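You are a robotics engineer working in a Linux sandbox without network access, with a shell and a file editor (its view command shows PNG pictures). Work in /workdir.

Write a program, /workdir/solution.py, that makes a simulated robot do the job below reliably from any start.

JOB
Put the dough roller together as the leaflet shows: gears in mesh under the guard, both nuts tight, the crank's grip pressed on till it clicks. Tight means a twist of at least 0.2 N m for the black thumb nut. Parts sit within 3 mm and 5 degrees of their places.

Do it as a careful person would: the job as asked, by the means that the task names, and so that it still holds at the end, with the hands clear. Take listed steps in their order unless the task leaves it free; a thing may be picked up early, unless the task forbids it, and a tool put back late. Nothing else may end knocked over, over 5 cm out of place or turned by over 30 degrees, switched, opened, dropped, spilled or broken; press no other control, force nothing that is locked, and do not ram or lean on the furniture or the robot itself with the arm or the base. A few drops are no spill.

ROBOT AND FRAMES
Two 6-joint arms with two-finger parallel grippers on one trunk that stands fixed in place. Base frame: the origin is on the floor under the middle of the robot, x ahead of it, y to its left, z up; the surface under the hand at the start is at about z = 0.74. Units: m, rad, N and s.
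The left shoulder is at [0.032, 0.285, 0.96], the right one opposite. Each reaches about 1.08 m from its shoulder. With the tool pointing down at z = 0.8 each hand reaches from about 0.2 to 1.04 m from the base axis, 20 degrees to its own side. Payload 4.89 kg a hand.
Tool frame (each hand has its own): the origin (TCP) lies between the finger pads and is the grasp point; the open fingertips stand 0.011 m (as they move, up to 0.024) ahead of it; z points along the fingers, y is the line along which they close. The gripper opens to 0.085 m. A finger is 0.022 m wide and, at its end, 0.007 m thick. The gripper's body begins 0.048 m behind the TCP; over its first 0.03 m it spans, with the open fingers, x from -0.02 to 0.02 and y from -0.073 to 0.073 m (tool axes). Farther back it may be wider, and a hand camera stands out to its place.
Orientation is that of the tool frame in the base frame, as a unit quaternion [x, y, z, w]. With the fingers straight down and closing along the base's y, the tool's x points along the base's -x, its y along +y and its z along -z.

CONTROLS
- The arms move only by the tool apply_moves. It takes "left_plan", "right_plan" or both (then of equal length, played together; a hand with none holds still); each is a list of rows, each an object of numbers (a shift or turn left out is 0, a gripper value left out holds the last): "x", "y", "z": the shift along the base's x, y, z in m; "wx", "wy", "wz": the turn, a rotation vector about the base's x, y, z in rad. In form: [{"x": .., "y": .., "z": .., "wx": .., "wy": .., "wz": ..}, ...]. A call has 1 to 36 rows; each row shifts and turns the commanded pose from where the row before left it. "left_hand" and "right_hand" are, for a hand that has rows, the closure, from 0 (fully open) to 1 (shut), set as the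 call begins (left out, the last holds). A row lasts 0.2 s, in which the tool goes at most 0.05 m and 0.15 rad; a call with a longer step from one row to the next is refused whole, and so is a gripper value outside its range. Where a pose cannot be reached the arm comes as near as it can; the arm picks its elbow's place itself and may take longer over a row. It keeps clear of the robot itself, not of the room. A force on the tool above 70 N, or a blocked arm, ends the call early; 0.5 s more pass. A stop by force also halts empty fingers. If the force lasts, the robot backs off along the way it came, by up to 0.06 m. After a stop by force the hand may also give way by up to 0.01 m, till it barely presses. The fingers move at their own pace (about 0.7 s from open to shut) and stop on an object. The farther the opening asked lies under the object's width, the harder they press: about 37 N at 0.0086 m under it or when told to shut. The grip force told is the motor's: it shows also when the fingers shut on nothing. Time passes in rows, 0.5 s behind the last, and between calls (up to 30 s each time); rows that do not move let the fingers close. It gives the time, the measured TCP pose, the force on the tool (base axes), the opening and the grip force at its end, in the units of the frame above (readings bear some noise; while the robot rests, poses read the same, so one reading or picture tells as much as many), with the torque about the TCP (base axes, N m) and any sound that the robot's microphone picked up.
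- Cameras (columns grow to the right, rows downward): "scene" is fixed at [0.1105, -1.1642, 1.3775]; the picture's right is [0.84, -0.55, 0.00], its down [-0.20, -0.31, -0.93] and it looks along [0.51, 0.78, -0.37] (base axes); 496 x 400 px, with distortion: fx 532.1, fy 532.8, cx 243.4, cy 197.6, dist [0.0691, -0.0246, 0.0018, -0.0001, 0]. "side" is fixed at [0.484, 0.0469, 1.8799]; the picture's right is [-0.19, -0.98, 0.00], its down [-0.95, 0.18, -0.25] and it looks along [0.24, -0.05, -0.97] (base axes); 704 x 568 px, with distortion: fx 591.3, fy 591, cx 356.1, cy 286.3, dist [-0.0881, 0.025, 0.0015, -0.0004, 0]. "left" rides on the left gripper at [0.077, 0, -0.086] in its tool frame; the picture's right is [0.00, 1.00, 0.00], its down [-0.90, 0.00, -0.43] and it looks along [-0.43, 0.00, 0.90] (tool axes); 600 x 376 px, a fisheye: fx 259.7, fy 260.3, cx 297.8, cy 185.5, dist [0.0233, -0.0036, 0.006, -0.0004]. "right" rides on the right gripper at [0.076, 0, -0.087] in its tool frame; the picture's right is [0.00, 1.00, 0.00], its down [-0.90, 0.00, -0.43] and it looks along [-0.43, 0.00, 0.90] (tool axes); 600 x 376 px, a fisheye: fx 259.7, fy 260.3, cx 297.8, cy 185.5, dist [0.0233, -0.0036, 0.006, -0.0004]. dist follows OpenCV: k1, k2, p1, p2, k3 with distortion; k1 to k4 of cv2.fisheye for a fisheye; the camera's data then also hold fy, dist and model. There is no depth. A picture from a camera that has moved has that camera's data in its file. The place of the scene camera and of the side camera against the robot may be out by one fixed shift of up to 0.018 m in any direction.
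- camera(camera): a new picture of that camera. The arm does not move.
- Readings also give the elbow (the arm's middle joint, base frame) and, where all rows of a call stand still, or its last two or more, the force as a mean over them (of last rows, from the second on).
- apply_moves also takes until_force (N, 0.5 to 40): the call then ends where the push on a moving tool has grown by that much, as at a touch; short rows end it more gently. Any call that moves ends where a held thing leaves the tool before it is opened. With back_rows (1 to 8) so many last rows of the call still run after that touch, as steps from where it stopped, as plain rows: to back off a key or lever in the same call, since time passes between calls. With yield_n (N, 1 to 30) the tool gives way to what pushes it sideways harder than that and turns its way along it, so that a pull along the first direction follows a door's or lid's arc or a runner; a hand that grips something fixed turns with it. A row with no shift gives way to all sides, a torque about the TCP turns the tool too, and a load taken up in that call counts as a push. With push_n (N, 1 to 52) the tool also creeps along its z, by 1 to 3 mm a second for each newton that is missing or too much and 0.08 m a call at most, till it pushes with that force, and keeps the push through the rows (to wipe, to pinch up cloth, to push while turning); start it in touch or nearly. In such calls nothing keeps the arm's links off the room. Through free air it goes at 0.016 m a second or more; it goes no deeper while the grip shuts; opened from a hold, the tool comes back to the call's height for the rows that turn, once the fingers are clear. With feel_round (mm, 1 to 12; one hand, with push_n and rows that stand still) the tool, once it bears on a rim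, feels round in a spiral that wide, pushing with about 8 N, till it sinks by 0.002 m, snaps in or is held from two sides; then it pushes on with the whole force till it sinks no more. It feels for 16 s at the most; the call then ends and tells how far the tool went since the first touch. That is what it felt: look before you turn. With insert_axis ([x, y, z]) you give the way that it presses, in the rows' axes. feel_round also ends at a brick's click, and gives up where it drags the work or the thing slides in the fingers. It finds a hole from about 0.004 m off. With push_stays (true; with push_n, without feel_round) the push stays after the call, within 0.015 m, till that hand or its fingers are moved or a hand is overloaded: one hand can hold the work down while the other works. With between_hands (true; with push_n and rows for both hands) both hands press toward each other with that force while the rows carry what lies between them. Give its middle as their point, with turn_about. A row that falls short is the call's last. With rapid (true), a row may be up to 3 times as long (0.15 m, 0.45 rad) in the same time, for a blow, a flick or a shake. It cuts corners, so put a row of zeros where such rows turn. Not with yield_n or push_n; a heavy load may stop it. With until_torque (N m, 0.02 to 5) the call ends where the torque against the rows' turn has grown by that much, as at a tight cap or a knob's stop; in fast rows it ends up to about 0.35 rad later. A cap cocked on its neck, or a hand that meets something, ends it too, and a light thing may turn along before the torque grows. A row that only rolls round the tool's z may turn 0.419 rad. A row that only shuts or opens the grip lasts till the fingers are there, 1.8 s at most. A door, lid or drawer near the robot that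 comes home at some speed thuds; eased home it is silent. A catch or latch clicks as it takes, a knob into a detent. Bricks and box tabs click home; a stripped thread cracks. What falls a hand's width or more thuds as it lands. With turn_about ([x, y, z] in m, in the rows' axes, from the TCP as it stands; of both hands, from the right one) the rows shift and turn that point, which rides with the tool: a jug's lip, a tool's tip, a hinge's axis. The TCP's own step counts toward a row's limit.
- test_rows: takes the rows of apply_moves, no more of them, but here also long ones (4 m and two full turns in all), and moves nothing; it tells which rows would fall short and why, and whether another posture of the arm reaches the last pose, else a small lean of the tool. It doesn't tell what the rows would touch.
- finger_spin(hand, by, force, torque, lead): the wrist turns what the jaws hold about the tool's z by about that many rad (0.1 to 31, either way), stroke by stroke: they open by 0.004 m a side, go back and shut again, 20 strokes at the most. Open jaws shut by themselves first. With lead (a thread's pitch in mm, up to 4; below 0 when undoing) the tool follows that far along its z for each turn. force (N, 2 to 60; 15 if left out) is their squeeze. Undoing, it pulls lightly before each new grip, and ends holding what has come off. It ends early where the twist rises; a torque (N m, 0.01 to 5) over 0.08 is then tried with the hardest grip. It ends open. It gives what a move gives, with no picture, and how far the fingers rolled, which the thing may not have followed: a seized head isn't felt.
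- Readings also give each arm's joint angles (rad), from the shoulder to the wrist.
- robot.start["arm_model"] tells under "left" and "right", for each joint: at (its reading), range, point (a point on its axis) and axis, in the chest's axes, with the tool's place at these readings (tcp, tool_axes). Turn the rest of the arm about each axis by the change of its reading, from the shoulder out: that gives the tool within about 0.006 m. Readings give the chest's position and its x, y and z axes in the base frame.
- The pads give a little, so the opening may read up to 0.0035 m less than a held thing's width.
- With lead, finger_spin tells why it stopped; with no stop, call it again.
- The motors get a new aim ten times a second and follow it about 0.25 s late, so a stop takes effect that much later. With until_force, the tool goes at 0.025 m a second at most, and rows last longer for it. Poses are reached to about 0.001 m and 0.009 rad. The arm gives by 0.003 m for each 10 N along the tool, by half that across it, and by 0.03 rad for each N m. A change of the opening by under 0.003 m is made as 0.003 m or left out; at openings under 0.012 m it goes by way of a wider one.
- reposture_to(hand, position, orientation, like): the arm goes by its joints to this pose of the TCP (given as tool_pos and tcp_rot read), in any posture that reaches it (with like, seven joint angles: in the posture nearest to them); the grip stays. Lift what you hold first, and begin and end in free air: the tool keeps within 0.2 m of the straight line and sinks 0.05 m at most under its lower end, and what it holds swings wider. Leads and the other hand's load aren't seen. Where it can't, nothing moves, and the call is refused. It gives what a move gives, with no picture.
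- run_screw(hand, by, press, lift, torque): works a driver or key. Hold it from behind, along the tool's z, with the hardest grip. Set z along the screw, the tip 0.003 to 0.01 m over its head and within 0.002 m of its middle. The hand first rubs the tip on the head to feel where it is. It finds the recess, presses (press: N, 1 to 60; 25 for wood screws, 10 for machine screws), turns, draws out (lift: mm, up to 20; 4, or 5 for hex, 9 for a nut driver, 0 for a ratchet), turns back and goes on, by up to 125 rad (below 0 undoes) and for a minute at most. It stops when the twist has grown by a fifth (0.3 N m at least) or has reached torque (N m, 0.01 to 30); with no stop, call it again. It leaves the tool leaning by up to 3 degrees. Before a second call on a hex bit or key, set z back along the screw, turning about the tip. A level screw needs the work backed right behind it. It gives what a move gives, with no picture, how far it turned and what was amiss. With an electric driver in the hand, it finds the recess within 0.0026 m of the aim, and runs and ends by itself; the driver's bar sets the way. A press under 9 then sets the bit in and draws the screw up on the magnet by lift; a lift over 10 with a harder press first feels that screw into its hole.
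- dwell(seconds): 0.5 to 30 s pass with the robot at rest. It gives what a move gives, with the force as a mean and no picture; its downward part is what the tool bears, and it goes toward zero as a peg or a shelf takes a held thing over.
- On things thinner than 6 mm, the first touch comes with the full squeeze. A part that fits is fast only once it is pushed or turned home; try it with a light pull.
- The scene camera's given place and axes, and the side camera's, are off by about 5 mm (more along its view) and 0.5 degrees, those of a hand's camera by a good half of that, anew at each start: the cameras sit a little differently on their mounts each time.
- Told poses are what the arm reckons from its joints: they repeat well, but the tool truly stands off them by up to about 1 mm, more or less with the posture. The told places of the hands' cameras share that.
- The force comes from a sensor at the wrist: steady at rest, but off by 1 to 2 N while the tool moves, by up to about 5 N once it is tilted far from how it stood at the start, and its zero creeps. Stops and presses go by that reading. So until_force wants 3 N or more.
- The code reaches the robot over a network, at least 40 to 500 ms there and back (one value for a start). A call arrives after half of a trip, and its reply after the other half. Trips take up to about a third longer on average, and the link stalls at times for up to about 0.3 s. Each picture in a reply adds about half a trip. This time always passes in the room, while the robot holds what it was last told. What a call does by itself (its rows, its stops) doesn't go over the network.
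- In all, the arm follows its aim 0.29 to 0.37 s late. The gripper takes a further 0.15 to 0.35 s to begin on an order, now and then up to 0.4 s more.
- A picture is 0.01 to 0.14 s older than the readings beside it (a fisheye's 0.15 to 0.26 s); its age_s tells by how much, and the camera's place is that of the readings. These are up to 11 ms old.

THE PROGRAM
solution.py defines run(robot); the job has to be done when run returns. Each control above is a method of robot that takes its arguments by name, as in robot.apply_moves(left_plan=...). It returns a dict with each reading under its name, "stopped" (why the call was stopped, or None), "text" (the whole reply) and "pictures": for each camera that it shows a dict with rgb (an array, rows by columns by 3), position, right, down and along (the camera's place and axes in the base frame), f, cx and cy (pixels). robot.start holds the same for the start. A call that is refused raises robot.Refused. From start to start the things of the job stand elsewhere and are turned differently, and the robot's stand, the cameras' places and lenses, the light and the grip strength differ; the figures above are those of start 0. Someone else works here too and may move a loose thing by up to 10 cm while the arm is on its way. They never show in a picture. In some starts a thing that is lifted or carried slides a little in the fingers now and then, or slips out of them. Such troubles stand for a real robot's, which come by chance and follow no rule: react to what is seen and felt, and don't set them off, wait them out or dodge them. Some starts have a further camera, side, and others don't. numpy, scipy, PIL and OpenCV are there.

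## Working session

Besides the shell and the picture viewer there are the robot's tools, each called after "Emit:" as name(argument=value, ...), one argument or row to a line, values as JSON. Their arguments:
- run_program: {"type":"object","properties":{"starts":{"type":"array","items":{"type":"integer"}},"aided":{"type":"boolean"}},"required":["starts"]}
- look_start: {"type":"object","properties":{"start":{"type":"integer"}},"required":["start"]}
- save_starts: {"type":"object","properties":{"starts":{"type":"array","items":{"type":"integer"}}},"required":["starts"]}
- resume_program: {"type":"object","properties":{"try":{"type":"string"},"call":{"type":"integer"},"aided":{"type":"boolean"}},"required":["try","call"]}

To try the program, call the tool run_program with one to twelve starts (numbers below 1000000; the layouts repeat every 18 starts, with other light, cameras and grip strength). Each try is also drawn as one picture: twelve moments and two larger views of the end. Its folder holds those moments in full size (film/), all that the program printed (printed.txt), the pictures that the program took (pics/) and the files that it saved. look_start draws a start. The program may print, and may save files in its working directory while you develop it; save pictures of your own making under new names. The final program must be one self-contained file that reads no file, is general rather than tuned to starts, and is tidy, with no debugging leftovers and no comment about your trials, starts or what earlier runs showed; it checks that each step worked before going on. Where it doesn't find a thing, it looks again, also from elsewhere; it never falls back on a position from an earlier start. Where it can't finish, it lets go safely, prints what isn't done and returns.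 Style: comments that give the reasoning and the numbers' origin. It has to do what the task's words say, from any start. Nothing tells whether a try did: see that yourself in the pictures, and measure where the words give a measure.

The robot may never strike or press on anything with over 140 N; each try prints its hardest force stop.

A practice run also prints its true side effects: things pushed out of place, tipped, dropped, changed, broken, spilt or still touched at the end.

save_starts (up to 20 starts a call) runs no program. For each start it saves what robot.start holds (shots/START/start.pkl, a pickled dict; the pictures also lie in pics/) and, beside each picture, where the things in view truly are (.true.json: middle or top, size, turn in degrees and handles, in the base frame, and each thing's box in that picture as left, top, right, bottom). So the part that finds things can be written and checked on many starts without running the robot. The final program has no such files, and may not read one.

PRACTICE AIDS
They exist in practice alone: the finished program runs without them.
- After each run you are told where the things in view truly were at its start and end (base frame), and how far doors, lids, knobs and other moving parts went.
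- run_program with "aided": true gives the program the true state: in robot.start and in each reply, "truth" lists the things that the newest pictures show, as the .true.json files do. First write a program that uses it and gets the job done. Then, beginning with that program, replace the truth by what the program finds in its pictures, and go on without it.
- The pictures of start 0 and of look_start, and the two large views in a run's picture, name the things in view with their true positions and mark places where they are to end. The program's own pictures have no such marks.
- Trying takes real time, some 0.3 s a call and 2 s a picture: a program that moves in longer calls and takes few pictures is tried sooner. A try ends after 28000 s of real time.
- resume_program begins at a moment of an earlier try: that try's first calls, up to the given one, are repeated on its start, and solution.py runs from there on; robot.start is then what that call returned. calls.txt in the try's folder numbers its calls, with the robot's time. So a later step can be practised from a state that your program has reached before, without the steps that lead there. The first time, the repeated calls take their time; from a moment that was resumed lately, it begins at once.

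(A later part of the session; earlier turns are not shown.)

```bash
cd /workdir; cat src/m_eyes* src/n_hands*
```

```text
# ---------------------------------------------------------------------------------------------
# Looking
# ---------------------------------------------------------------------------------------------

class Eyes:
    """Finds the things, and measures them from close by."""

    # Each hand's looks over its own half of the table: x, |y|, and the tool's lean and roll.
    SURVEY = ((0.42, 0.42, 0, 0), (0.62, 0.46, 0, -70), (0.78, 0.38, 15, -130),
              (0.78, 0.1, 15, 140), (0.62, 0.12, 0, 60), (0.42, 0.1, 0, 0))
    # At this height the fingers pass well over the leaflet.
    SURVEY_HEIGHT = 1.12
    # Shares of a kind's clarity: above SURE it is the real thing, below DOUBTFUL it is not,
    # and from close by LIKELY is enough.
    SURE, LIKELY, DOUBTFUL = 0.75, 0.6, 0.4

    def __init__(self, arms, world, mover):
        self.arms, self.world, self.mover, self.kinds = arms, world, mover, world.kinds

    def _survey(self, attempt):
        views = []
        for hand, (x, y, lean, roll) in itertools.product(HANDS, self.SURVEY):
            tool = shift(x, -y, self.SURVEY_HEIGHT) @ turn(EY, -lean) @ turn(EZ, -roll - 70 * attempt) @ DOWN
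            with contextlib.suppress(Setback):
                self.mover.go(hand, MIRROR[hand] @ tool @ MIRROR[hand])
                views.append(self.mover.look(hand))
        return views

    def _beside_frame(self, attempt):
        """Steep views of the table on both sides of the frame, each time from somewhat elsewhere."""
        views = []
        for side, (x, y) in itertools.product((1, -1), ((-0.12, 0.18), (-0.1, 0.42), (0.14, 0.42), (0.14, 0.18))):
            target = self.world.frame.pose[:3, 3] + (x, side * (y + 0.08 * (attempt % 2)), 0)
            with contextlib.suppress(Setback):
                views.append(self.mover.look_at(target, 0.38, (70 - 10 * attempt, 85), unlike=views[-1:],
                                                through=self.world.things))
        return views

    def views_of(self, thing, count, distance, elevations, hands=HANDS, unlike=()):
        """Views of a thing by one hand, each from another side."""
        views = []
        through = [thing] + self.world.fitted * (thing is self.world.frame)
        for _ in range(count):
            views.append(self.mover.look_at(thing.middle, distance, elevations, hands, [*unlike, *views], through))
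            hands = (views[0].name,)
        return views

    def get_bearings(self):
        """Finds frame and leaflet, and calibrates the cameras on the frame. Returns the views."""
        world, unseen = self.world, self.world.unseen
        for attempt in range(3):
            world.things, world.unseen = [], unseen
            self.arms.mounts.update({hand: np.eye(4) for hand in HANDS})
            views = self._survey(attempt)
            for kind in (self.kinds.frame, self.kinds.leaflet):
                found = world.search(kind, Overhead(views, FLOOR, *world.AREA), [kind.first_rest], 4)
                world.things += [thing for thing in found[:1] if thing.quality > self.DOUBTFUL * kind.clarity]
            # A leaflet that three surveys do not show is not in the arms' way.
            if world.all(self.kinds.frame) and (world.all(self.kinds.leaflet) or attempt == 2):
                frame, world.unseen = world.frame, []
                close = [view for hand in HANDS[::-1] for view in self.views_of(frame, 6, 0.33, (40, 60, 80), (hand,))]
                frame.pose = calibrate(frame.kind.shape, frame.pose, close, world.items(frame), self.arms.mounts)
                qualities = [judge(frame.kind, frame.pose, [view], world.items(frame))[0] for view in close]
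                if np.percentile(qualities, 20) > self.LIKELY * frame.kind.clarity:
                    return views + close
        raise Setback("the frame is nowhere to be seen")

    def take_stock(self, views):
        """Finds all loose parts, and the boards that some of them lie on."""
        world, kinds = self.world, self.kinds
        for attempt in range(4):
            views = views[-24:] + (self._survey(attempt) if attempt == 2 else []) + self._beside_frame(attempt)
            overhead = Overhead(views, FLOOR, *world.AREA)
            for kind, count in kinds.stock:
                # Only the tall guard topples by itself; for the others that is a late resort.
                rests = [kind.first_rest] + (kind.rests if kind is kinds.guard or attempt > 1 else [])
                for thing in world.search(kind, overhead, rests, count + 3) if len(world.all(kind)) < count else ():
                    if len(world.all(kind)) < count and thing.quality > self.DOUBTFUL * kind.clarity:
                        world.things.append(thing)
                        if thing.quality < self.SURE * kind.clarity and not self._confirm(thing, rests):
                            world.things.remove(thing)
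            missing = [kind.name for kind, count in kinds.stock if len(world.all(kind)) < count]
            if not missing:
                self._tell_rollers(views)
                self._find_boards(overhead)
                world.mark_bounds()
                return
        raise Setback("not found: " + ", ".join(missing))

    def _tell_rollers(self, views):
        """The drive roller is the one that shows more of a hexagon beyond its shaft."""
        def lead(thing):
            others = self.world.items(thing)
            best = best_views(thing.kind, thing.pose, views, others, 8)
            return np.subtract(*(judge(kind, thing.pose, best, others)[1] for kind in (self.kinds.drive, self.kinds.top)))
        max(self.world.all(self.kinds.top), key=lead).kind = self.kinds.drive

    def _find_boards(self, overhead):
        """The boards are mostly hidden, so the parts on them hint at where they are."""
        world, kinds = self.world, self.kinds
        drive, top, plate = (grounded(world.all(kind)[0].pose) for kind in (kinds.drive, kinds.top, kinds.plate))
        hints = {kinds.rack: [T @ shift(y=y) for T in (drive, top) for y in (-0.036, 0.036)],
                 kinds.board: [plate @ S @ shift(0.045) for S in kinds.plate.turns]}
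        for kind, poses in hints.items():
            world.things += world.search(kind, overhead, [kind.first_rest], 2, hints=map(grounded, poses))[:1]

    def _close_views(self, thing):
        return self.views_of(thing, 2, 0.25 + 0.6 * thing.kind.shape.radius, (50, 70))

    def _confirm(self, thing, rests):
        try:
            return self.measure(thing, self._close_views(thing), 8, rests)
        except Setback:
            return False

    def measure(self, thing, views, off, rests=None):
        """Fits a thing that lies on the table, within off (mm); tells whether the views bear it out."""
        kind, T, rests = thing.kind, thing.pose, rests or [thing.kind.first_rest, *thing.kind.rests]
        if thing is self.world.frame:
            T, rests = grounded(T), ()
        # Earlier views count for no more than one good new one, in case they were misread.
        T, quality, lead = refine(kind, T, views, self.world.items(thing), off, rests,
                                  4 if thing.fallen else 0.15, min(thing.lead, 30))
        if quality > self.LIKELY * kind.clarity:
            self.world.move(thing, T)
            thing.lead = lead
        return quality > self.LIKELY * kind.clarity

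    def _gone(self, thing, views):
        """Whether a thing is missing from its place, as far as the views show that place well."""
        kind, others = thing.kind, self.world.items(thing)
        points = apply(thing.pose, some(kind.patches[0][1], 20))
        views = [view for view in views if view.worth > 0.7 and view.pixels_per_metre(thing.middle) > 600
                 and view.free(points, others).mean() > 0.7]
        return bool(views) and refine(kind, thing.pose, views, others, 3)[1] < self.DOUBTFUL * kind.clarity

    def inspect(self, thing):
        """Measures a thing from close by, and finds whatever has been moved in its neighbourhood."""
        views = [] if thing.fallen else self._close_views(thing)
        if thing.fallen or not self.measure(thing, views, 8):
            views = self.find_again(thing)
        if thing.kind in (self.kinds.drive, self.kinds.top):
            rolls = np.arange(0, 360 / len(thing.kind.turns), 7.5)
            thing.pose = fit_roll(thing.kind, thing.pose, views, self.world.items(thing), rolls)
        for other in [self.world.frame, *self.world.loose]:
            if other is not thing and self._gone(other, views):
                with contextlib.suppress(Setback):
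                    self.find_again(other)

    def find_again(self, thing):
        """Looks for a thing round its last place, then everywhere. Returns close views of it."""
        world, kind, last = self.world, thing.kind, thing.pose
        without, views, thing.lead = [thing] + world.fitted * (thing is world.frame), [], 0

        def search(views, reach):
            area = (thing.middle[:2] - reach, thing.middle[:2] + reach) if reach else world.AREA
            found = world.search(kind, Overhead(views, FLOOR, *area), [kind.first_rest, *kind.rests], 8, without,
                                 [thing.pose], thing.fallen)
            return [other.pose for other in found if other.quality > self.DOUBTFUL * kind.clarity]

        for attempt in range(4):
            if attempt < 2:
                with contextlib.suppress(Setback):
                    views += self.views_of(thing, 3, 0.36, (60, 75, 88), unlike=views)
            else:
                views = self._survey(attempt) + self._beside_frame(attempt - 2)
            # If the first search was in vain, the part may have been knocked askew.
            thing.fallen |= attempt > 0 and thing is not world.frame
            for T in search(views, 0.3 * (attempt < 2))[:3]:
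                world.move(thing, T)
                with contextlib.suppress(Setback):
                    close = self._close_views(thing)
                    if thing.fallen:
                        # Only from close by does it show which of its sides a small part has come to lie on.
                        thing.pose = (search(close + views, kind.shape.radius + 0.05) + [T])[0]
                    if self.measure(thing, close, 8):
                        return close
                world.move(thing, last)
        raise Setback(f"the {kind.name} is nowhere to be seen")

    def hexagon_roll(self):
        """How far (degrees) the drive roller is turned from having a flat of its hexagon on top."""
        world, shape, views = self.world, Shape(hexagon(), step=1), []
        drive, rolls, supports = world.all(self.kinds.drive)[0], np.arange(-30, 30, 1.5), 0
        for distance in (0.19, 0.21, 0.23):
            target = apply(world.frame.pose @ DRIVE_SEAT, shape.middle + (-0.008, 0, 0))
            views.append(self.mover.look_at(target, distance, (30, 45, 60), unlike=views, through=[drive]))
            # Each view has its own small error of place, so only the turns are pooled.
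            self.locate_frame(views[-1])
            others, seat = world.items(drive), world.frame.pose @ DRIVE_SEAT
            poses = [fit(shape, seat @ turn(EX, roll), views[-1:], others, (1.5, 1, 1, 0.01, 0.3, 0.3),
                         (2, 1.5, 1, 0.7), seat[:3, :3]) for roll in rolls]
            supports += np.array([edge_support(shape, T, views[-1], others)[0].sum() for T in poses])
        return rolls[ndimage.gaussian_filter1d(supports, 2, mode="wrap").argmax()]

    def locate_frame(self, view):
        """Corrects the frame's pose to what this camera sees from this posture."""
        frame = self.world.frame
        others = self.world.items(frame)
        samples = len(view.visible_edges(frame.kind.shape, frame.pose, others)[0])
        # Its height and level give by as much as the arm's told pose may be off.
        T = fit(frame.kind.shape, grounded(frame.pose), [view], others, (1.5, 1.5, 0.7, 0.07, 0.07, 0.3), (3, 2, 1, 0.7))
        matches = judge(frame.kind, T, [view], others)[0] > self.DOUBTFUL * frame.kind.clarity
        # Of some 1000 edge samples, a few do for a correction; it takes more to show that it has gone.
        if samples > 200 and not matches:
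            raise Setback("the frame is not where it was")
        if samples > 60 and matches:
            self.world.move(frame, T)

    def _fit_held(self, hand, views):
        """The held part's quality and pose in the views, and whether it has plainly slid in the fingers."""
        (thing, in_hand), tool = self.mover.loads[hand], views[0].tool
        kind, others = thing.kind, self.world.items(thing) + [self.mover.gripper(hand)]
        pads = shift(z=finger_lead(views[0].opening) - 0.01)

        def fitted(start, give, reaches):
            T = fit(kind.shape, tool @ start, views, others, give, reaches, tool[:3, :3], (inverse(in_hand) @ pads)[:3, 3])
            score = sum(credit(kind, T, view, others) for view in views)
            return score, judge(kind, T, views, others)[0] / kind.clarity, T

        # Between the pads it can shift and swing, but hardly go across them. Only two views fix all of that.
        give = (2, 0.5, 0.7, 1, 2, 1) if len(views) == 1 else (3, 1, 3, 1.5, 5, 1.5)
        score, quality, T = fitted(in_hand, give, (3, 2, 1, 0.7))
        slides = [pads @ at(x, 0, z) @ turn(EY, swing) @ inverse(pads)
                  for x, z, swing in itertools.product((-6, 0, 6), (0, 5, 10), (-10, 0, 10))]
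        rivals = [fitted(slide @ in_hand, (3, 0.5, 3, 1, 6, 1), (4, 3, 2, 1, 0.7)) for slide in slides]
        _b = max(rivals, key=lambda rival: rival[0])  #DBG
        # With more freedom a fit is always a little better; a slide has to be clearly so by both measures.
        rivals = [rival for rival in rivals if rival[0] > score + 10 + 0.05 * abs(score) and rival[1] > quality + 0.08]
        _b = max(rivals or [_b], key=lambda rival: rival[0]); L('  HELD', len(views), round(score), round(_b[0]), 'SLID' * bool(rivals), np.r_[1e3, 1e3, 1e3, 57.3, 57.3, 57.3] * (twist_between(T @ shift(*kind.shape.middle), _b[2] @ shift(*kind.shape.middle)) @ np.kron(np.eye(2), tool[:3, :3])), round(quality, 2), round(_b[1], 2))  #DBG
        _, quality, T = max(rivals, key=lambda rival: rival[0], default=(score, quality, T))
        return quality, T, bool(rivals)

    def _side_view(self, hand, view, bound_for):
        """The other hand's picture of what this one holds. Its camera is aligned on the frame as the
        first view shows that, so that the errors of both arms drop out."""
        frame, thing = self.world.frame, self.mover.loads[hand][0]
        points, postures = apply(thing.pose, thing.kind.spheres[:, :3]), joints_for(hand, np.array([view.tool, bound_for]))
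        side = self.mover.look_at(points, 0.2, (20, 35, 50), (OTHER[hand],), [view] * 3, [thing], postures)
        if unit(side.camera[:3, 3] - thing.middle) @ unit(view.camera[:3, 3] - thing.middle) > 0.85:
            raise Setback("the side view is too like the first")
        others = self.world.items(frame) + [self.mover.gripper(hand)]
        T = fit(frame.kind.shape, frame.pose, [side], others, (2, 2, 2, 0.15, 0.15, 0.3), (4, 3, 2, 1, 0.7))
        if judge(frame.kind, T, [side], others)[0] < self.DOUBTFUL * frame.kind.clarity:
            raise Setback("the side view does not show the frame")
        L('  side', side.n, (side.camera[:3, 3] - thing.middle) @ frame.pose[:3, :3] * 1e3, np.r_[1e3, 1e3, 1e3, 57.3, 57.3, 57.3] * twist_between(frame.pose, T))  #DBG
        side.slack = inverse(side.camera) @ frame.pose @ inverse(T) @ side.camera
        return side

    def locate_held(self, hand, view, bound_for=None, twice=False):
        """Corrects the pose of the held part in the hand: it may have slid or swung between the pads.

        The hand's own camera cannot tell much about shifts along its line of sight. So if asked, or in
        doubt, the other hand looks too, clear of the tool's way to the pose that it is bound_for."""
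        thing, _ = self.mover.loads[hand]
        quality, T, slid = self._fit_held(hand, [view])
        if bound_for is not None and (twice or slid or quality < self.LIKELY):
            with contextlib.suppress(Setback):
                quality, T, _ = self._fit_held(hand, [view, self._side_view(hand, view, bound_for)])
        if quality < self.DOUBTFUL:
            raise Setback(f"the {thing.kind.name} does not sit in the hand as it should")
        thing.pose = T
        self.mover.loads[hand] = thing, inverse(view.tool) @ T

    def crank_roll(self, crank, view):
        """How far (degrees) the crank, which sits on its hexagon, is turned from hanging straight down."""
        frame, others = self.world.frame.pose, self.world.items(crank)

        def roll_at(T):
            return np.degrees(twist_between(crank_seat(0), inverse(frame) @ T)[3])

        known = roll_at(crank.pose)
        rivals = [fit(crank.kind.shape, frame @ crank_seat(known + by), [view], others,
                      (0.5, 0.3, 0.3, 4, 0.2, 0.2), (3, 2, 1, 0.7), frame[:3, :3], (0, 0, 0)) for by in range(-9, 10, 3)]
        rolls = np.array([roll_at(T) for T in rivals])
        qualities, weights = np.array([judge(crank.kind, T, [view], others) for T in rivals]).T
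        L('  crank', round(known, 1), rolls, weights, qualities.max() / crank.kind.clarity)  #DBG
        # A view that hardly shows the crank's arm changes nothing.
        best = (weights - 0.5 * np.abs(rolls - known)).argmax()
        return rolls[best] if qualities[best] > self.LIKELY * crank.kind.clarity and weights[best] > 10 else known

    def refutes(self, view, thing):
        """Whether many edges that the view ought to show of a thing are missing."""
        support = edge_support(thing.kind.shape, thing.pose, view, self.world.items(thing))[0]
        return (support - 0.4).sum() < -30

    def view_of_fitted(self, thing, unlike):
        """A close view of the uppermost piece of a fitted part, from another side than the views in unlike."""
        corners = apply(thing.pose, thing.kind.shape.corners)
        target = np.r_[thing.middle[:2], corners[:, 2].max()]
        # Low views show a part's height best, but the hand cannot come down to those near the table.
        elevations = (25, 40) if target[2] > FLOOR + 0.1 else (40, 55, 75)
        return self.mover.look_at(target, 0.24, elevations, unlike=unlike, through=[thing])

    def locate_fitted(self, thing, view, seats):
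        """Fits a part on the frame, starting from each of the seats; notes the best pose and returns its quality."""
        frame, others = self.world.frame.pose, self.world.items(thing)
        rivals = [fit(thing.kind.shape, frame @ seat, [view], others, (1, 1, 1, 3, 1, 1), (3, 2, 1, 0.7), frame[:3, :3])
                  for seat in seats]
        qualities, weights = np.array([judge(thing.kind, T, [view], others) for T in rivals]).T
        # The first seat is the expected one: another has to be clearly better.
        best = (weights - 3 * (np.arange(len(seats)) > 0)).argmax()
        self.world.move(thing, rivals[best])
        return qualities[best]


# ---------------------------------------------------------------------------------------------
# Taking parts and setting them down
# ---------------------------------------------------------------------------------------------

class Handler:
    """Takes parts, sets them down on free spots, and turns them over there where that is needed."""

    # The lightest touch that the wrist's sensor tells from its own error in motion.
    TOUCH = 5.0

    def __init__(self, arms, world, mover, eyes):
        self.arms, self.world, self.mover, self.eyes = arms, world, mover, eyes
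        # For each hand, the number of the grasp that it last took.
        self.grasps = {}
        # For each hand, the stop at which it last took something.
        self.origins = {}

    def guarded(self, hand, goal, step=0.005, force=TOUCH + 2):
        """A straight move that expects to meet nothing."""
        stopped = self.arms.slide(hand, goal, step, until_force=force)
        if stopped:
            raise Setback(stopped)

    def free_stops(self, thing, keep_out=()):
        """Stops for a thing on the few best free spots of the table, lying and turned every way."""
        world, kind, rests = self.world, thing.kind, thing.kind.rests
        items = world.items(thing)
        x, y = np.meshgrid(*(np.arange(low, high, 0.02) for low, high in zip(*world.AREA)))
        spots = np.c_[x.ravel(), y.ravel(), np.full(x.size, FLOOR)]
        spots = spots[world.inland(spots) > 0.6 * kind.shape.radius]
        room = np.min([shape.distance(apply(inverse(T), spots + height * EZ))
                       for shape, T in [*items, *keep_out] for height in (0.004, 0.025)], 0)
        room -= np.linalg.norm(np.ptp(apply(rests[0], kind.shape.corners), axis=0)[:2]) / 2
        # Good spots leave room for a leaning hand, and lie where both arms reach with ease.
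        tools = moved(np.tile(DOWN, (len(spots), 1, 1)), spots + 0.05 * EZ)
        reach = sum(np.minimum(strain(joints_for(hand, tools)), 1.5) for hand in HANDS)
        costs = np.where(room > 0.012, reach - 40 * np.minimum(room, 0.09)
                         + 3 * np.linalg.norm(spots[:, :2] - (0.55, 0), axis=1), np.inf)
        stops = []
        for _ in range(4):
            spot = spots[costs.argmin()]
            if np.isfinite(costs.min()):
                for rest in rests:
                    poses = []
                    for T in (shift(*spot) @ S @ rest for S in spun(EZ, 12)):
                        poses += [] if any(kind.alike(T, other) for other in poses) else [T]
                    stops += [Stop(kind, T, items).shun(self.mover.wariness) for T in poses]
            costs[np.linalg.norm(spots - spot, axis=1) < 0.12] = np.inf
        return stops

    def plan(self, thing, start, goal):
        """The first carry of the best chain from start to the goal, or None."""
        _, chain = best_chain(start.shun(self.mover.wariness), goal.shun(self.mover.wariness),
                              lambda _: self.free_stops(thing))
        return chain[0] if chain else None

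    def grab(self, hand, thing, grasp, width, play, alone=True):
        """Closes the hand on a thing, after a last look at it from just before."""
        arms, back = self.arms, shift(z=-Stop.RUN_IN)
        if alone:
            self.mover.park(OTHER[hand])
        arms.open_to(hand, min(width + 2 * play, FULL_OPENING))
        self.mover.go(hand, thing.pose @ grasp @ back, alone)
        view, planned = self.mover.look(hand), thing.pose
        if thing is self.world.frame or thing.seat is not None:
            self.eyes.locate_frame(view)
        elif not self.eyes.measure(thing, [view], 3) or gap_between(thing.pose, planned)[1] > 25:
            self.mover.troubles.append(planned @ grasp)
            raise Setback(f"the {thing.kind.name} is not where it was")
        tool = thing.pose @ grasp
        try:
            self.guarded(hand, tool @ back)
            self.guarded(hand, tool)
            arms.open_to(hand, 0)
            if not self._spans(hand, width) or arms.opening(hand) > width + 2 * MM:
                raise Setback(f"the hand has not got the {thing.kind.name}")
        except Setback:
            self.mover.troubles.append(tool)
            self.withdraw(hand, width + 2 * play)
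            raise

    def withdraw(self, hand, opening):
        """Opens the hand and draws it back along its fingers."""
        self.mover.loads[hand] = None
        self.arms.open_to(hand, min(opening, FULL_OPENING))
        self.arms.slide(hand, self.arms.aim[hand] @ shift(z=-Stop.RUN_IN), 0.012)

    def take(self, thing, start, h, j):
        hand, kind = HANDS[h], thing.kind
        thing.pose, play = start.choice(h, j)
        self.grab(hand, thing, kind.grasps[j], kind.widths[j], play)
        # The fingers centre and square the part; along their pads it stays as far off as the arm was.
        x, _, z = (inverse(thing.pose @ kind.grasps[j]) @ self.arms.tool(hand))[:3, 3]
        self.mover.loads[hand] = thing, shift(-x, 0, -z) @ inverse(kind.grasps[j])
        self.grasps[hand], self.origins[hand] = j, start
        thing.fallen, tool = False, self.arms.aim[hand]
        for by in start.way[::-1]:
            # The heaviest part weighs 5 N, and that counts as a push.
            self.guarded(hand, moved(tool, by), force=20)

    def release(self, hand, play):
        thing, in_hand = self.mover.loads[hand]
        thing.pose = self.arms.tool(hand) @ in_hand
        self.withdraw(hand, thing.kind.widths[self.grasps[hand]] + 2 * play)

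    def set_down(self, hand, stop):
        thing, in_hand = self.mover.loads[hand]
        T, play = stop.choice(HANDS.index(hand), self.grasps[hand])
        self.mover.go(hand, moved(T, stop.way[0]) @ inverse(in_hand))
        with contextlib.suppress(Setback):
            self.eyes.locate_held(hand, self.mover.look(hand))
        tool = T @ inverse(self.mover.loads[hand][1])
        for by in stop.way:
            self.guarded(hand, moved(tool, by))
        self.arms.slide(hand, moved(tool, -0.004 * EZ), 0.0025, until_force=self.TOUCH)
        if not self.holds(hand):
            raise Setback(f"the {thing.kind.name} has slipped")
        self.release(hand, play)
        thing.pose = T

    def set_aside(self, thing, keep_out):
        """Puts a part that is in the way on a free spot."""
        self.eyes.inspect(thing)
        start = taking_stop(thing, self.world.items(thing)).shun(self.mover.wariness)
        _, chain = plan_carries(start, self.free_stops(thing, keep_out) or [start])
        if not chain or chain[0][1] is start:
            raise Setback(f"the {thing.kind.name} cannot be put out of the way")
        _, stop, h, j = chain[0]
        self.take(thing, start, h, j)
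        self.set_down(HANDS[h], stop)
        self.eyes.inspect(thing)

    def _spans(self, hand, width):
        """Whether the fingers are on something that wide. The pads give by up to 3.5 mm."""
        return self.arms.opening(hand) > max(width - 4.5 * MM, width / 2)

    def holds(self, hand):
        load = self.mover.loads[hand]
        slipped = "left the tool" in str(self.arms.reading["stopped"])
        return bool(load) and not slipped and self._spans(hand, load[0].kind.widths[self.grasps[hand]])

    def _resting_stops(self, hand):
        """The stops at which the held part can be let go: where it was taken, then the best free ones."""
        thing, h, j = self.mover.loads[hand][0], HANDS.index(hand), self.grasps[hand]
        for stop in [self.origins[hand], *sorted(self.free_stops(thing), key=lambda s: s.best[h, j])]:
            while np.isfinite(stop.best[h, j]) and not stop.settled(h, j):
                pass
            if np.isfinite(stop.best[h, j]):
                yield stop

    def empty_hands(self):
        """After a setback: sets down what is still held, and notes what has fallen."""
        for hand in HANDS:
            for stop in itertools.islice(self._resting_stops(hand), 4) if self.holds(hand) else ():
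                with contextlib.suppress(Setback):
                    self.set_down(hand, stop)
                if not self.holds(hand):
                    break
            if self.holds(hand):
                raise Setback(f"the {self.mover.loads[hand][0].kind.name} cannot be set down")
            if self.mover.loads[hand]:
                thing, in_hand = self.mover.loads[hand]
                thing.pose, thing.fallen, self.mover.loads[hand] = self.arms.tool(hand) @ in_hand, True, None
                thing.pose = self.world.dropped(thing)

    def let_go(self, hand):
        """The last resort: lowers the held part right where it is until something bears it."""
        height = self.arms.aim[hand][2, 3] - FLOOR
        self.arms.slide(hand, moved(self.arms.aim[hand], -height * EZ), 0.004, until_force=self.TOUCH)
        self.release(hand, Stop.PLAYS[0])
```

```bash
cd /workdir; cat src/o_places* src/p_site*
```

```text
# ---------------------------------------------------------------------------------------------
# The leaflet's steps
# ---------------------------------------------------------------------------------------------

def at(x, y, z):
    return shift(x * MM, y * MM, z * MM)


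def offset(x=0.0, y=0.0, z=0.0, roll=0.0):
    """A twist in the frame's axes from a shift (mm) and a roll (degrees) about the rollers' direction."""
    return np.array([x * MM, y * MM, z * MM, np.radians(roll), 0, 0])


# What to try where a part is blocked. The chamfers catch about 1 mm, and the socket about 3 degrees.
BESIDE = [offset(0.9 * x, 0.9 * y) for x, y in ((1, 0), (-1, 0), (0, 1), (0, -1), (2, 0), (-2, 0), (0, 2), (0, -2))]
BESIDE_END_ON = [offset(0, twist[1] / MM, twist[0] / MM) for twist in BESIDE]
ROLLED = [offset(roll=3.5 * k * s) for k in range(1, 9) for s in (1, -1)]


class Place:
    """Where a part goes and how it gets there, in the frame's axes."""

    def __init__(self, name, kind, seat, way, watch=(0, 0, 0), tries=BESIDE, rest=0):
        """way holds the shifts (mm) from the seat at which the part is lined up by sight; the last is
        some 4 mm short of its first touch. watch is the side from which the camera sees the fit best.
        rest is how much of the way (mm) may be left when a light push no longer moves the part."""
        self.name, self.kind, self.seat, self.watch = name, kind, seat, np.array(watch)
        self.way, self.tries, self.rest = np.array(way) * MM, itertools.cycle(tries), rest * MM
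        self.out = unit(self.way[-1])
        self.thing = None

    @property
    def filled(self):
        return self.thing is not None and self.thing.seat is not None

    def engaged(self, frame):
        """Whether the part is somewhere on the last stretch of its way in."""
        if self.thing is None:
            return False
        off = self.offset(frame)
        return np.linalg.norm(np.cross(off, self.out)) < 0.008 and abs(off @ self.out) < self.way[-1] @ self.out

    def offset(self, frame):
        """The shift of the part's middle from where it belongs."""
        return apply(inverse(frame), self.thing.middle) - apply(self.seat, self.kind.shape.middle)

    def liking(self, frame, tools):
        return 0.5 * (1 - tools[..., :3, 0] @ frame[:3, :3] @ self.watch)

    def stop(self, frame, items):
        return Stop(self.kind, frame @ self.seat, items, self.way @ frame[:3, :3].T,
                    functools.partial(self.liking, frame))


class NutPlace(Place):
    def liking(self, frame, tools):
        """The wrist spins a nut about the tool's own axis, so that has to be the stud's."""
        return np.where(tools[..., 2, 2] < -0.999, 0.0, np.inf)


DRIVE_SEAT = at(0, 0, DRIVE_AXIS)
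GRIP_ON_CRANK = at(CRANK_THROW, 0, CRANK_THICKNESS)
# Half of the 30 degrees from tooth to tooth: a gap of the top gear faces a tooth of the lower one.
HALF_PITCH = 15


def crank_seat(roll):
    """The crank on its hexagon, with its socket toward the frame, turned so far from hanging straight down."""
    return DRIVE_SEAT @ turn(EX, roll) @ at(HUB_FACE, 0, 0) @ pose(axes_from(-EX, -EY))


def leaflet_places(kinds):
    """The leaflet's steps 2 to 11 in their order. The ways follow from the measured sizes."""
    def above(*heights):
        return [(0, 0, height) for height in heights]

    ends = ((1, "at the gears' end"), (-1, "at the crank's end"))
    return [
        Place("drive roller", kinds.drive, DRIVE_SEAT, above(115, 17), watch=EX),
        *(Place(f"bronze block {end}", kinds.bronze, at(s * POST_X, 0, BRONZE_FOOT), above(95, 65.5))
          for s, end in ends),
        Place("top roller", kinds.top, at(0, 0, TOP_AXIS) @ turn(EX, HALF_PITCH), above(80, 28), watch=EX,
              tries=ROLLED[4:6] + BESIDE),
        *(Place(f"keeper {end}", kinds.keeper, at(s * POST_X, 0, KEEPER_FOOT), above(60, 29.5)) for s, end in ends),
        # The guard comes in sideways over its socket, round the gears.
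        Place("guard", kinds.guard, at(107.5, 0, BASE_TOP), [(40, 0, 26), (0, 0, 19)], watch=EX),
        # Straight over its place, the plate would hide the whole frame from the camera.
        Place("top plate", kinds.plate, at(0, 0, PLATE_FOOT), [(0, 60, 50), (0, 0, 24)]),
        # A nut that has found its stud sinks 3 mm over it before the thread begins.
        *(NutPlace(f"thumb nut {end}", kinds.nut, at(s * POST_X, -s * STUD_Y, NUT_FOOT), above(42, 16), rest=8)
          for s, end in ends),
        *(Place("dough table", kinds.table, at(0, s * 60, BASE_TOP), [(0, s * 25, 40), (0, 0, 19)], watch=s * EY)
          for s in (1, -1)),
        Place("crank", kinds.crank, crank_seat(0), [(-50, 0, 0), (-24, 0, 0)],
              tries=ROLLED[:4] + BESIDE_END_ON[:4] + ROLLED[4:]),
        Place("crank's grip", kinds.grip, crank_seat(0) @ GRIP_ON_CRANK, [(-55, 0, 0), (-35, 0, 0)],
              tries=BESIDE_END_ON, rest=15),
    ]


class Touch:
    """Poses from which the shut fingertips can push on something, in the form of a kind's grasps."""

    # They stand this far (mm) short of the touch.
    SHORT = 5

    def __init__(self, tips):
        self.grasps, self.turns = np.array(tips) @ shift(z=-finger_lead(0)), np.eye(4)[None]
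        self.widths = self.grasp_costs = np.zeros(len(tips))


# On the grip's end, with the fingers' leading edge (11 mm from their middle) just under its axis.
PUSH = Touch([turn(EX, side) @ at(-Touch.SHORT, 0, -3) @ turn(EY, -lean) @ at(-11, 0, 0) @ DOWN @ turn(EZ, roll)
              for side in range(-45, 46, 15) for lean in range(0, 61, 10) for roll in (0, 180)])


# On the top plate between the nuts, and on the base's free corners at the gears' end.
HOLD_DOWN = Touch([at(x, y, z + Touch.SHORT + 11 * np.sin(np.radians(lean))) @ turn(EZ, side) @ turn(EY, lean)
                   @ DOWN @ turn(EZ, roll)
                   for x, y, z in ((-30, 0, PLATE_FOOT + 8), (40, 0, PLATE_FOOT + 8), (112, 70, BASE_TOP), (112, -70, BASE_TOP))
                   for lean in (0, 12, 24) for side in range(0, 360 if lean else 1, 45) for roll in range(0, 360, 45)])

# The fingertips come to the grip's end along its axis, over this length.
PUSH_RUN = 0.012


def pressing_stop(frame, grip, items):
    return Stop(PUSH, pose(frame[:3, :3], apply(grip, GRIP_LENGTH * MM * EZ)), items, [-PUSH_RUN * frame[:3, 0]])


# ---------------------------------------------------------------------------------------------
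# A good site for the frame
# ---------------------------------------------------------------------------------------------

class Siting:
    """The nuts need an upright tool and the crank a leaning one from beyond the frame's end. Where
    the arms cannot do that as the frame stands, they first lift it to a site where they can."""

    # Costs, in the units of a grasp's awkwardness: of moving the frame, and of clearing a part away.
    MOVE_COST, CLEARING_COST = 6.0, 4.0
    # The frame is lifted as little as will do: off the table, over the boards, or over the small parts.
    LIFTS = 0.01, 0.04, 0.062
    # Tool poses (x and z in mm, lean in degrees) that stand for the work on nuts, guard, crank and grip.
    KEY_POSES = (-82, 200, 0), (107, 190, 0), (-115, 105, 45), (-150, 45, 25)

    def __init__(self, handler, places):
        self.handler, self.places = handler, places
        self.arms, self.world, self.mover, self.eyes = handler.arms, handler.world, handler.mover, handler.eyes

    def _gaps(self, sites, thing, above=0.0):
        """For each site, the level gap from the frame's base to those parts of a thing that are so high."""
        points = apply(thing.pose, some(np.r_[thing.kind.shape.edges[:, :3], thing.kind.shape.corners], 200))
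        points = points[points[:, 2] > FLOOR + above, :2].astype(np.float32)
        middle, half = self.world.frame.kind.shape.boxes[0]
        centres, axes = (sites[:, :2, :3] @ middle + sites[:, :2, 3]).astype(np.float32), sites[:, :2, :2]
        beyond = np.abs((points - centres[:, None]) @ axes.astype(np.float32)) - half[:2].astype(np.float32)
        return np.linalg.norm(np.maximum(beyond, 0), axis=-1).min(1, initial=1.0)

    def _candidates(self):
        """Sites that lie on the table and off all fixtures, with the likeliest first."""
        world, frame = self.world, self.world.frame
        steps = np.arange(-0.3, 0.301, 0.02)
        x, y, yaw = (a.ravel() for a in np.meshgrid(steps, steps, np.arange(-110, 111, 10)))
        sites = np.tile(frame.pose, (len(x), 1, 1))
        sites[:, :3, :3] = Rotation.from_rotvec(np.radians(yaw)[:, None] * EZ).as_matrix() @ frame.pose[:3, :3]
        sites[:, :2, 3] += np.c_[x, y]
        costs = 4 * np.hypot(x, y) + np.abs(yaw) / 60
        corners = frame.kind.shape.solids[0].corners
        keep = world.inland(placed(sites, np.c_[corners[:16], np.zeros(16)])).min(1) > 0
        for thing in world.things:
            if thing is not frame:
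                sites, costs = sites[keep], costs[keep]
                gaps = self._gaps(sites, thing)
                movable = thing in world.loose and thing.kind not in (world.kinds.drive, world.kinds.top, world.kinds.plate)
                keep = movable | (gaps > 0.015)
                costs += self.CLEARING_COST * (gaps < 0.02)
        sites, costs = sites[keep], costs[keep]
        for x, z, lean in self.KEY_POSES:
            tools = sites[:, None] @ (at(x, 0, z) @ turn(EY, 180 - lean) @ np.array(spun(EZ, 2)))
            better, worse = np.sort([strain(joints_for(hand, tools)).min(1) for hand in HANDS], 0)
            costs += 3 * better + np.minimum(worse, 1.5)
        order = np.argsort(costs)
        return sites[order[np.isfinite(costs[order])]]

    def _machine(self, site, steps=None):
        """The fixtures, and the frame at a site with the parts of so many steps."""
        frame = self.world.frame
        return (self.world.items(frame, *self.world.loose) + [(frame.kind.shape, site)]
                + [(place.kind.shape, site @ place.seat) for place in self.places[:steps]])

    def _work_cost(self, site, starts, waysides):
        """The cost of all steps with the frame at a site; infinite if one of them cannot be done."""
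        total = pressing_stop(site, site @ self.places[-1].seat, self._machine(site)).cheapest()[0]
        # The last steps are the likeliest to be out of reach.
        stops = []
        for k, place in list(enumerate(self.places))[::-1]:
            stops.append(place.stop(site, self._machine(site, k)))
            total += stops[-1].cheapest()[0] / 2
            if not np.isfinite(total):
                return np.inf
        # A part that cannot be brought as things lie now may yet be, once its neighbours are gone.
        return total + sum(np.mean([min(best_chain(start, stop, waysides)[0], 10 * REGRASP_COST)
                                    for start in starts if start.kind is stop.kind]) for stop in stops) / 2

    def _shut_in(self, site):
        """The parts that would be hard to get at when their turn comes, with the machine grown beside them."""
        steps = {place.kind: k for k, place in enumerate(self.places)}

        def hard(thing):
            now, then = (taking_stop(thing, items)
                         for items in (self.world.items(thing), self._machine(site, steps[thing.kind])))
            return len(then.way) > 1 or then.cheapest()[0] > now.cheapest()[0] + self.CLEARING_COST

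        return [thing for thing in self.world.loose if self._gaps(site[None], thing)[0] < 0.12 and hard(thing)]

    def _path(self, site, lift):
        here = self.world.frame.pose
        return [here, moved(here, lift * EZ), *line_between(moved(here, lift * EZ), moved(site, lift * EZ), 0.012, 0.06)]

    def _holds(self, path):
        """The best grasps of the two free prongs with which both arms can follow the path, or None."""
        frame = self.world.frame
        kind, poses = frame.kind, some(np.array(path), 8)
        tools = poses[:, None] @ kind.grasps
        joints = {hand: joints_for(hand, tools) for hand in HANDS}
        left, right = (strain(joints[hand]).max(0) + 3 * (1 + tools[0, :, 2, 2]) for hand in HANDS)
        costs = np.where(np.outer(kind.grasps[:, 0, 3], kind.grasps[:, 0, 3]) < 0, left[:, None] + right, np.inf)
        obstacles = Obstacles(self.world.items(frame))
        for pair in zip(*np.unravel_index(np.argsort(costs, axis=None), costs.shape)):
            if not np.isfinite(costs[pair]):
                break
            arms = [stout_spheres(hand, joints[hand][:, j]) for hand, j in zip(HANDS, pair)]
            if sphere_gap(*arms) > Obstacles.ARM_GAP and min(map(obstacles.clearance, arms)) > 0.015:
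                return pair
        return None

    def _route(self, site):
        """The cheapest way to a site: its cost, its poses, and the parts to be cleared away first."""
        world, routes = self.world, []
        for lift in self.LIFTS:
            path = np.array(self._path(site, lift))
            hit = [thing for thing in world.things if thing is not world.frame and (
                self._gaps(path[2:], thing, lift - 0.008).min() < min(0.012, self._gaps(path[:1], thing)[0] - MM)
                or self._gaps(site[None], thing)[0] < (0.02 if thing in world.loose else 0.01))]
            if all(thing in world.loose for thing in hit):
                routes.append((self.CLEARING_COST * len(hit) + 40 * lift + 0.05 * len(path), list(path), hit))
        return min(routes, key=lambda route: route[0], default=(np.inf, None, None))

    def choose(self):
        """The best site, or None if the frame is best left where it is."""
        world = self.world
        starts = [Stop(thing.kind, thing.pose, world.items(*world.loose)) for thing in world.loose]
        waysides = functools.cache(lambda kind: self.handler.free_stops(world.all(kind)[0]))
        best, lowest = None, self._work_cost(world.frame.pose, starts, waysides)
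        tried, weighed = [], 0
        for site in self._candidates():
            if weighed == 8 or len(tried) == 150:
                break
            if not any(distance < 0.035 and angle < 15 for distance, angle in (gap_between(site, T) for T in tried)):
                tried.append(site)
                cost, path, _ = self._route(site)
                if np.isfinite(cost) and self._holds(path):
                    cost += self.MOVE_COST + self._work_cost(site, starts, waysides)
                    weighed += np.isfinite(cost)
                    if cost < lowest:
                        best, lowest = site, cost
        if not np.isfinite(lowest):
            raise Setback("there is no site for the frame at which all steps are in reach")
        return best

    def arrange(self):
        """Makes room round the frame's site, and carries it there unless it is best left where it is."""
        site, frame = self.choose(), self.world.frame
        if site is not None:
            self.eyes.inspect(frame)
        for _ in range(len(self.world.loose)):
            final = frame.pose if site is None else site
            cost, path, hit = (0, [], []) if site is None else self._route(site)
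            if not np.isfinite(cost):
                break
            hit = hit or self._shut_in(final)
            if not hit:
                return site is None or self._carry(path, site)
            self.handler.set_aside(hit[0], self._machine(final) + [(frame.kind.shape, grounded(T)) for T in path[1::3]])
        raise Setback("the way for the frame is not free")

    def _carry(self, path, site):
        """Lifts the frame by its two free prongs, one in each hand, and sets it down at the site."""
        arms, frame, pair = self.arms, self.world.frame, self._holds(path)
        if not pair:
            raise Setback("the hands cannot carry the frame")
        width, play, holding = frame.kind.widths[0], Stop.PLAYS[0], []
        try:
            for hand, j in zip(HANDS, pair):
                self.handler.grab(hand, frame, frame.kind.grasps[j], width, play, alone=not holding)
                holding.append(hand)
            grasps = {hand: inverse(path[0]) @ arms.aim[hand] for hand in HANDS}
            # The arms give under the weight by some millimetres, so the first of the lift is slow.
            poses = line_between(path[0], path[1], 0.005) + path[2:]
            arms.follow({hand: [T @ grasps[hand] for T in poses] for hand in HANDS})
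            # Whether or not it got there, it is lowered until the table bears it.
            height = max((arms.aim[hand] @ inverse(grasps[hand]))[2, 3] for hand in HANDS) - FLOOR
            arms.follow({hand: [moved(arms.aim[hand], -down * EZ) for down in np.linspace(0, height, 16)[1:]]
                         for hand in HANDS}, until_force=25)
            self.world.move(frame, grounded(arms.aim["left"] @ inverse(grasps["left"])))
        finally:
            for hand in holding:
                arms.open_to(hand, width + 2 * play)
            for hand in holding:
                self.handler.withdraw(hand, width + 2 * play)
        for hand in HANDS[::-1]:
            self.mover.park(hand)
        self.eyes.inspect(frame)
        distance, angle = gap_between(frame.pose, site)
        if distance > 0.012 or angle > 6:
            raise Setback("the frame did not get to its site")
```

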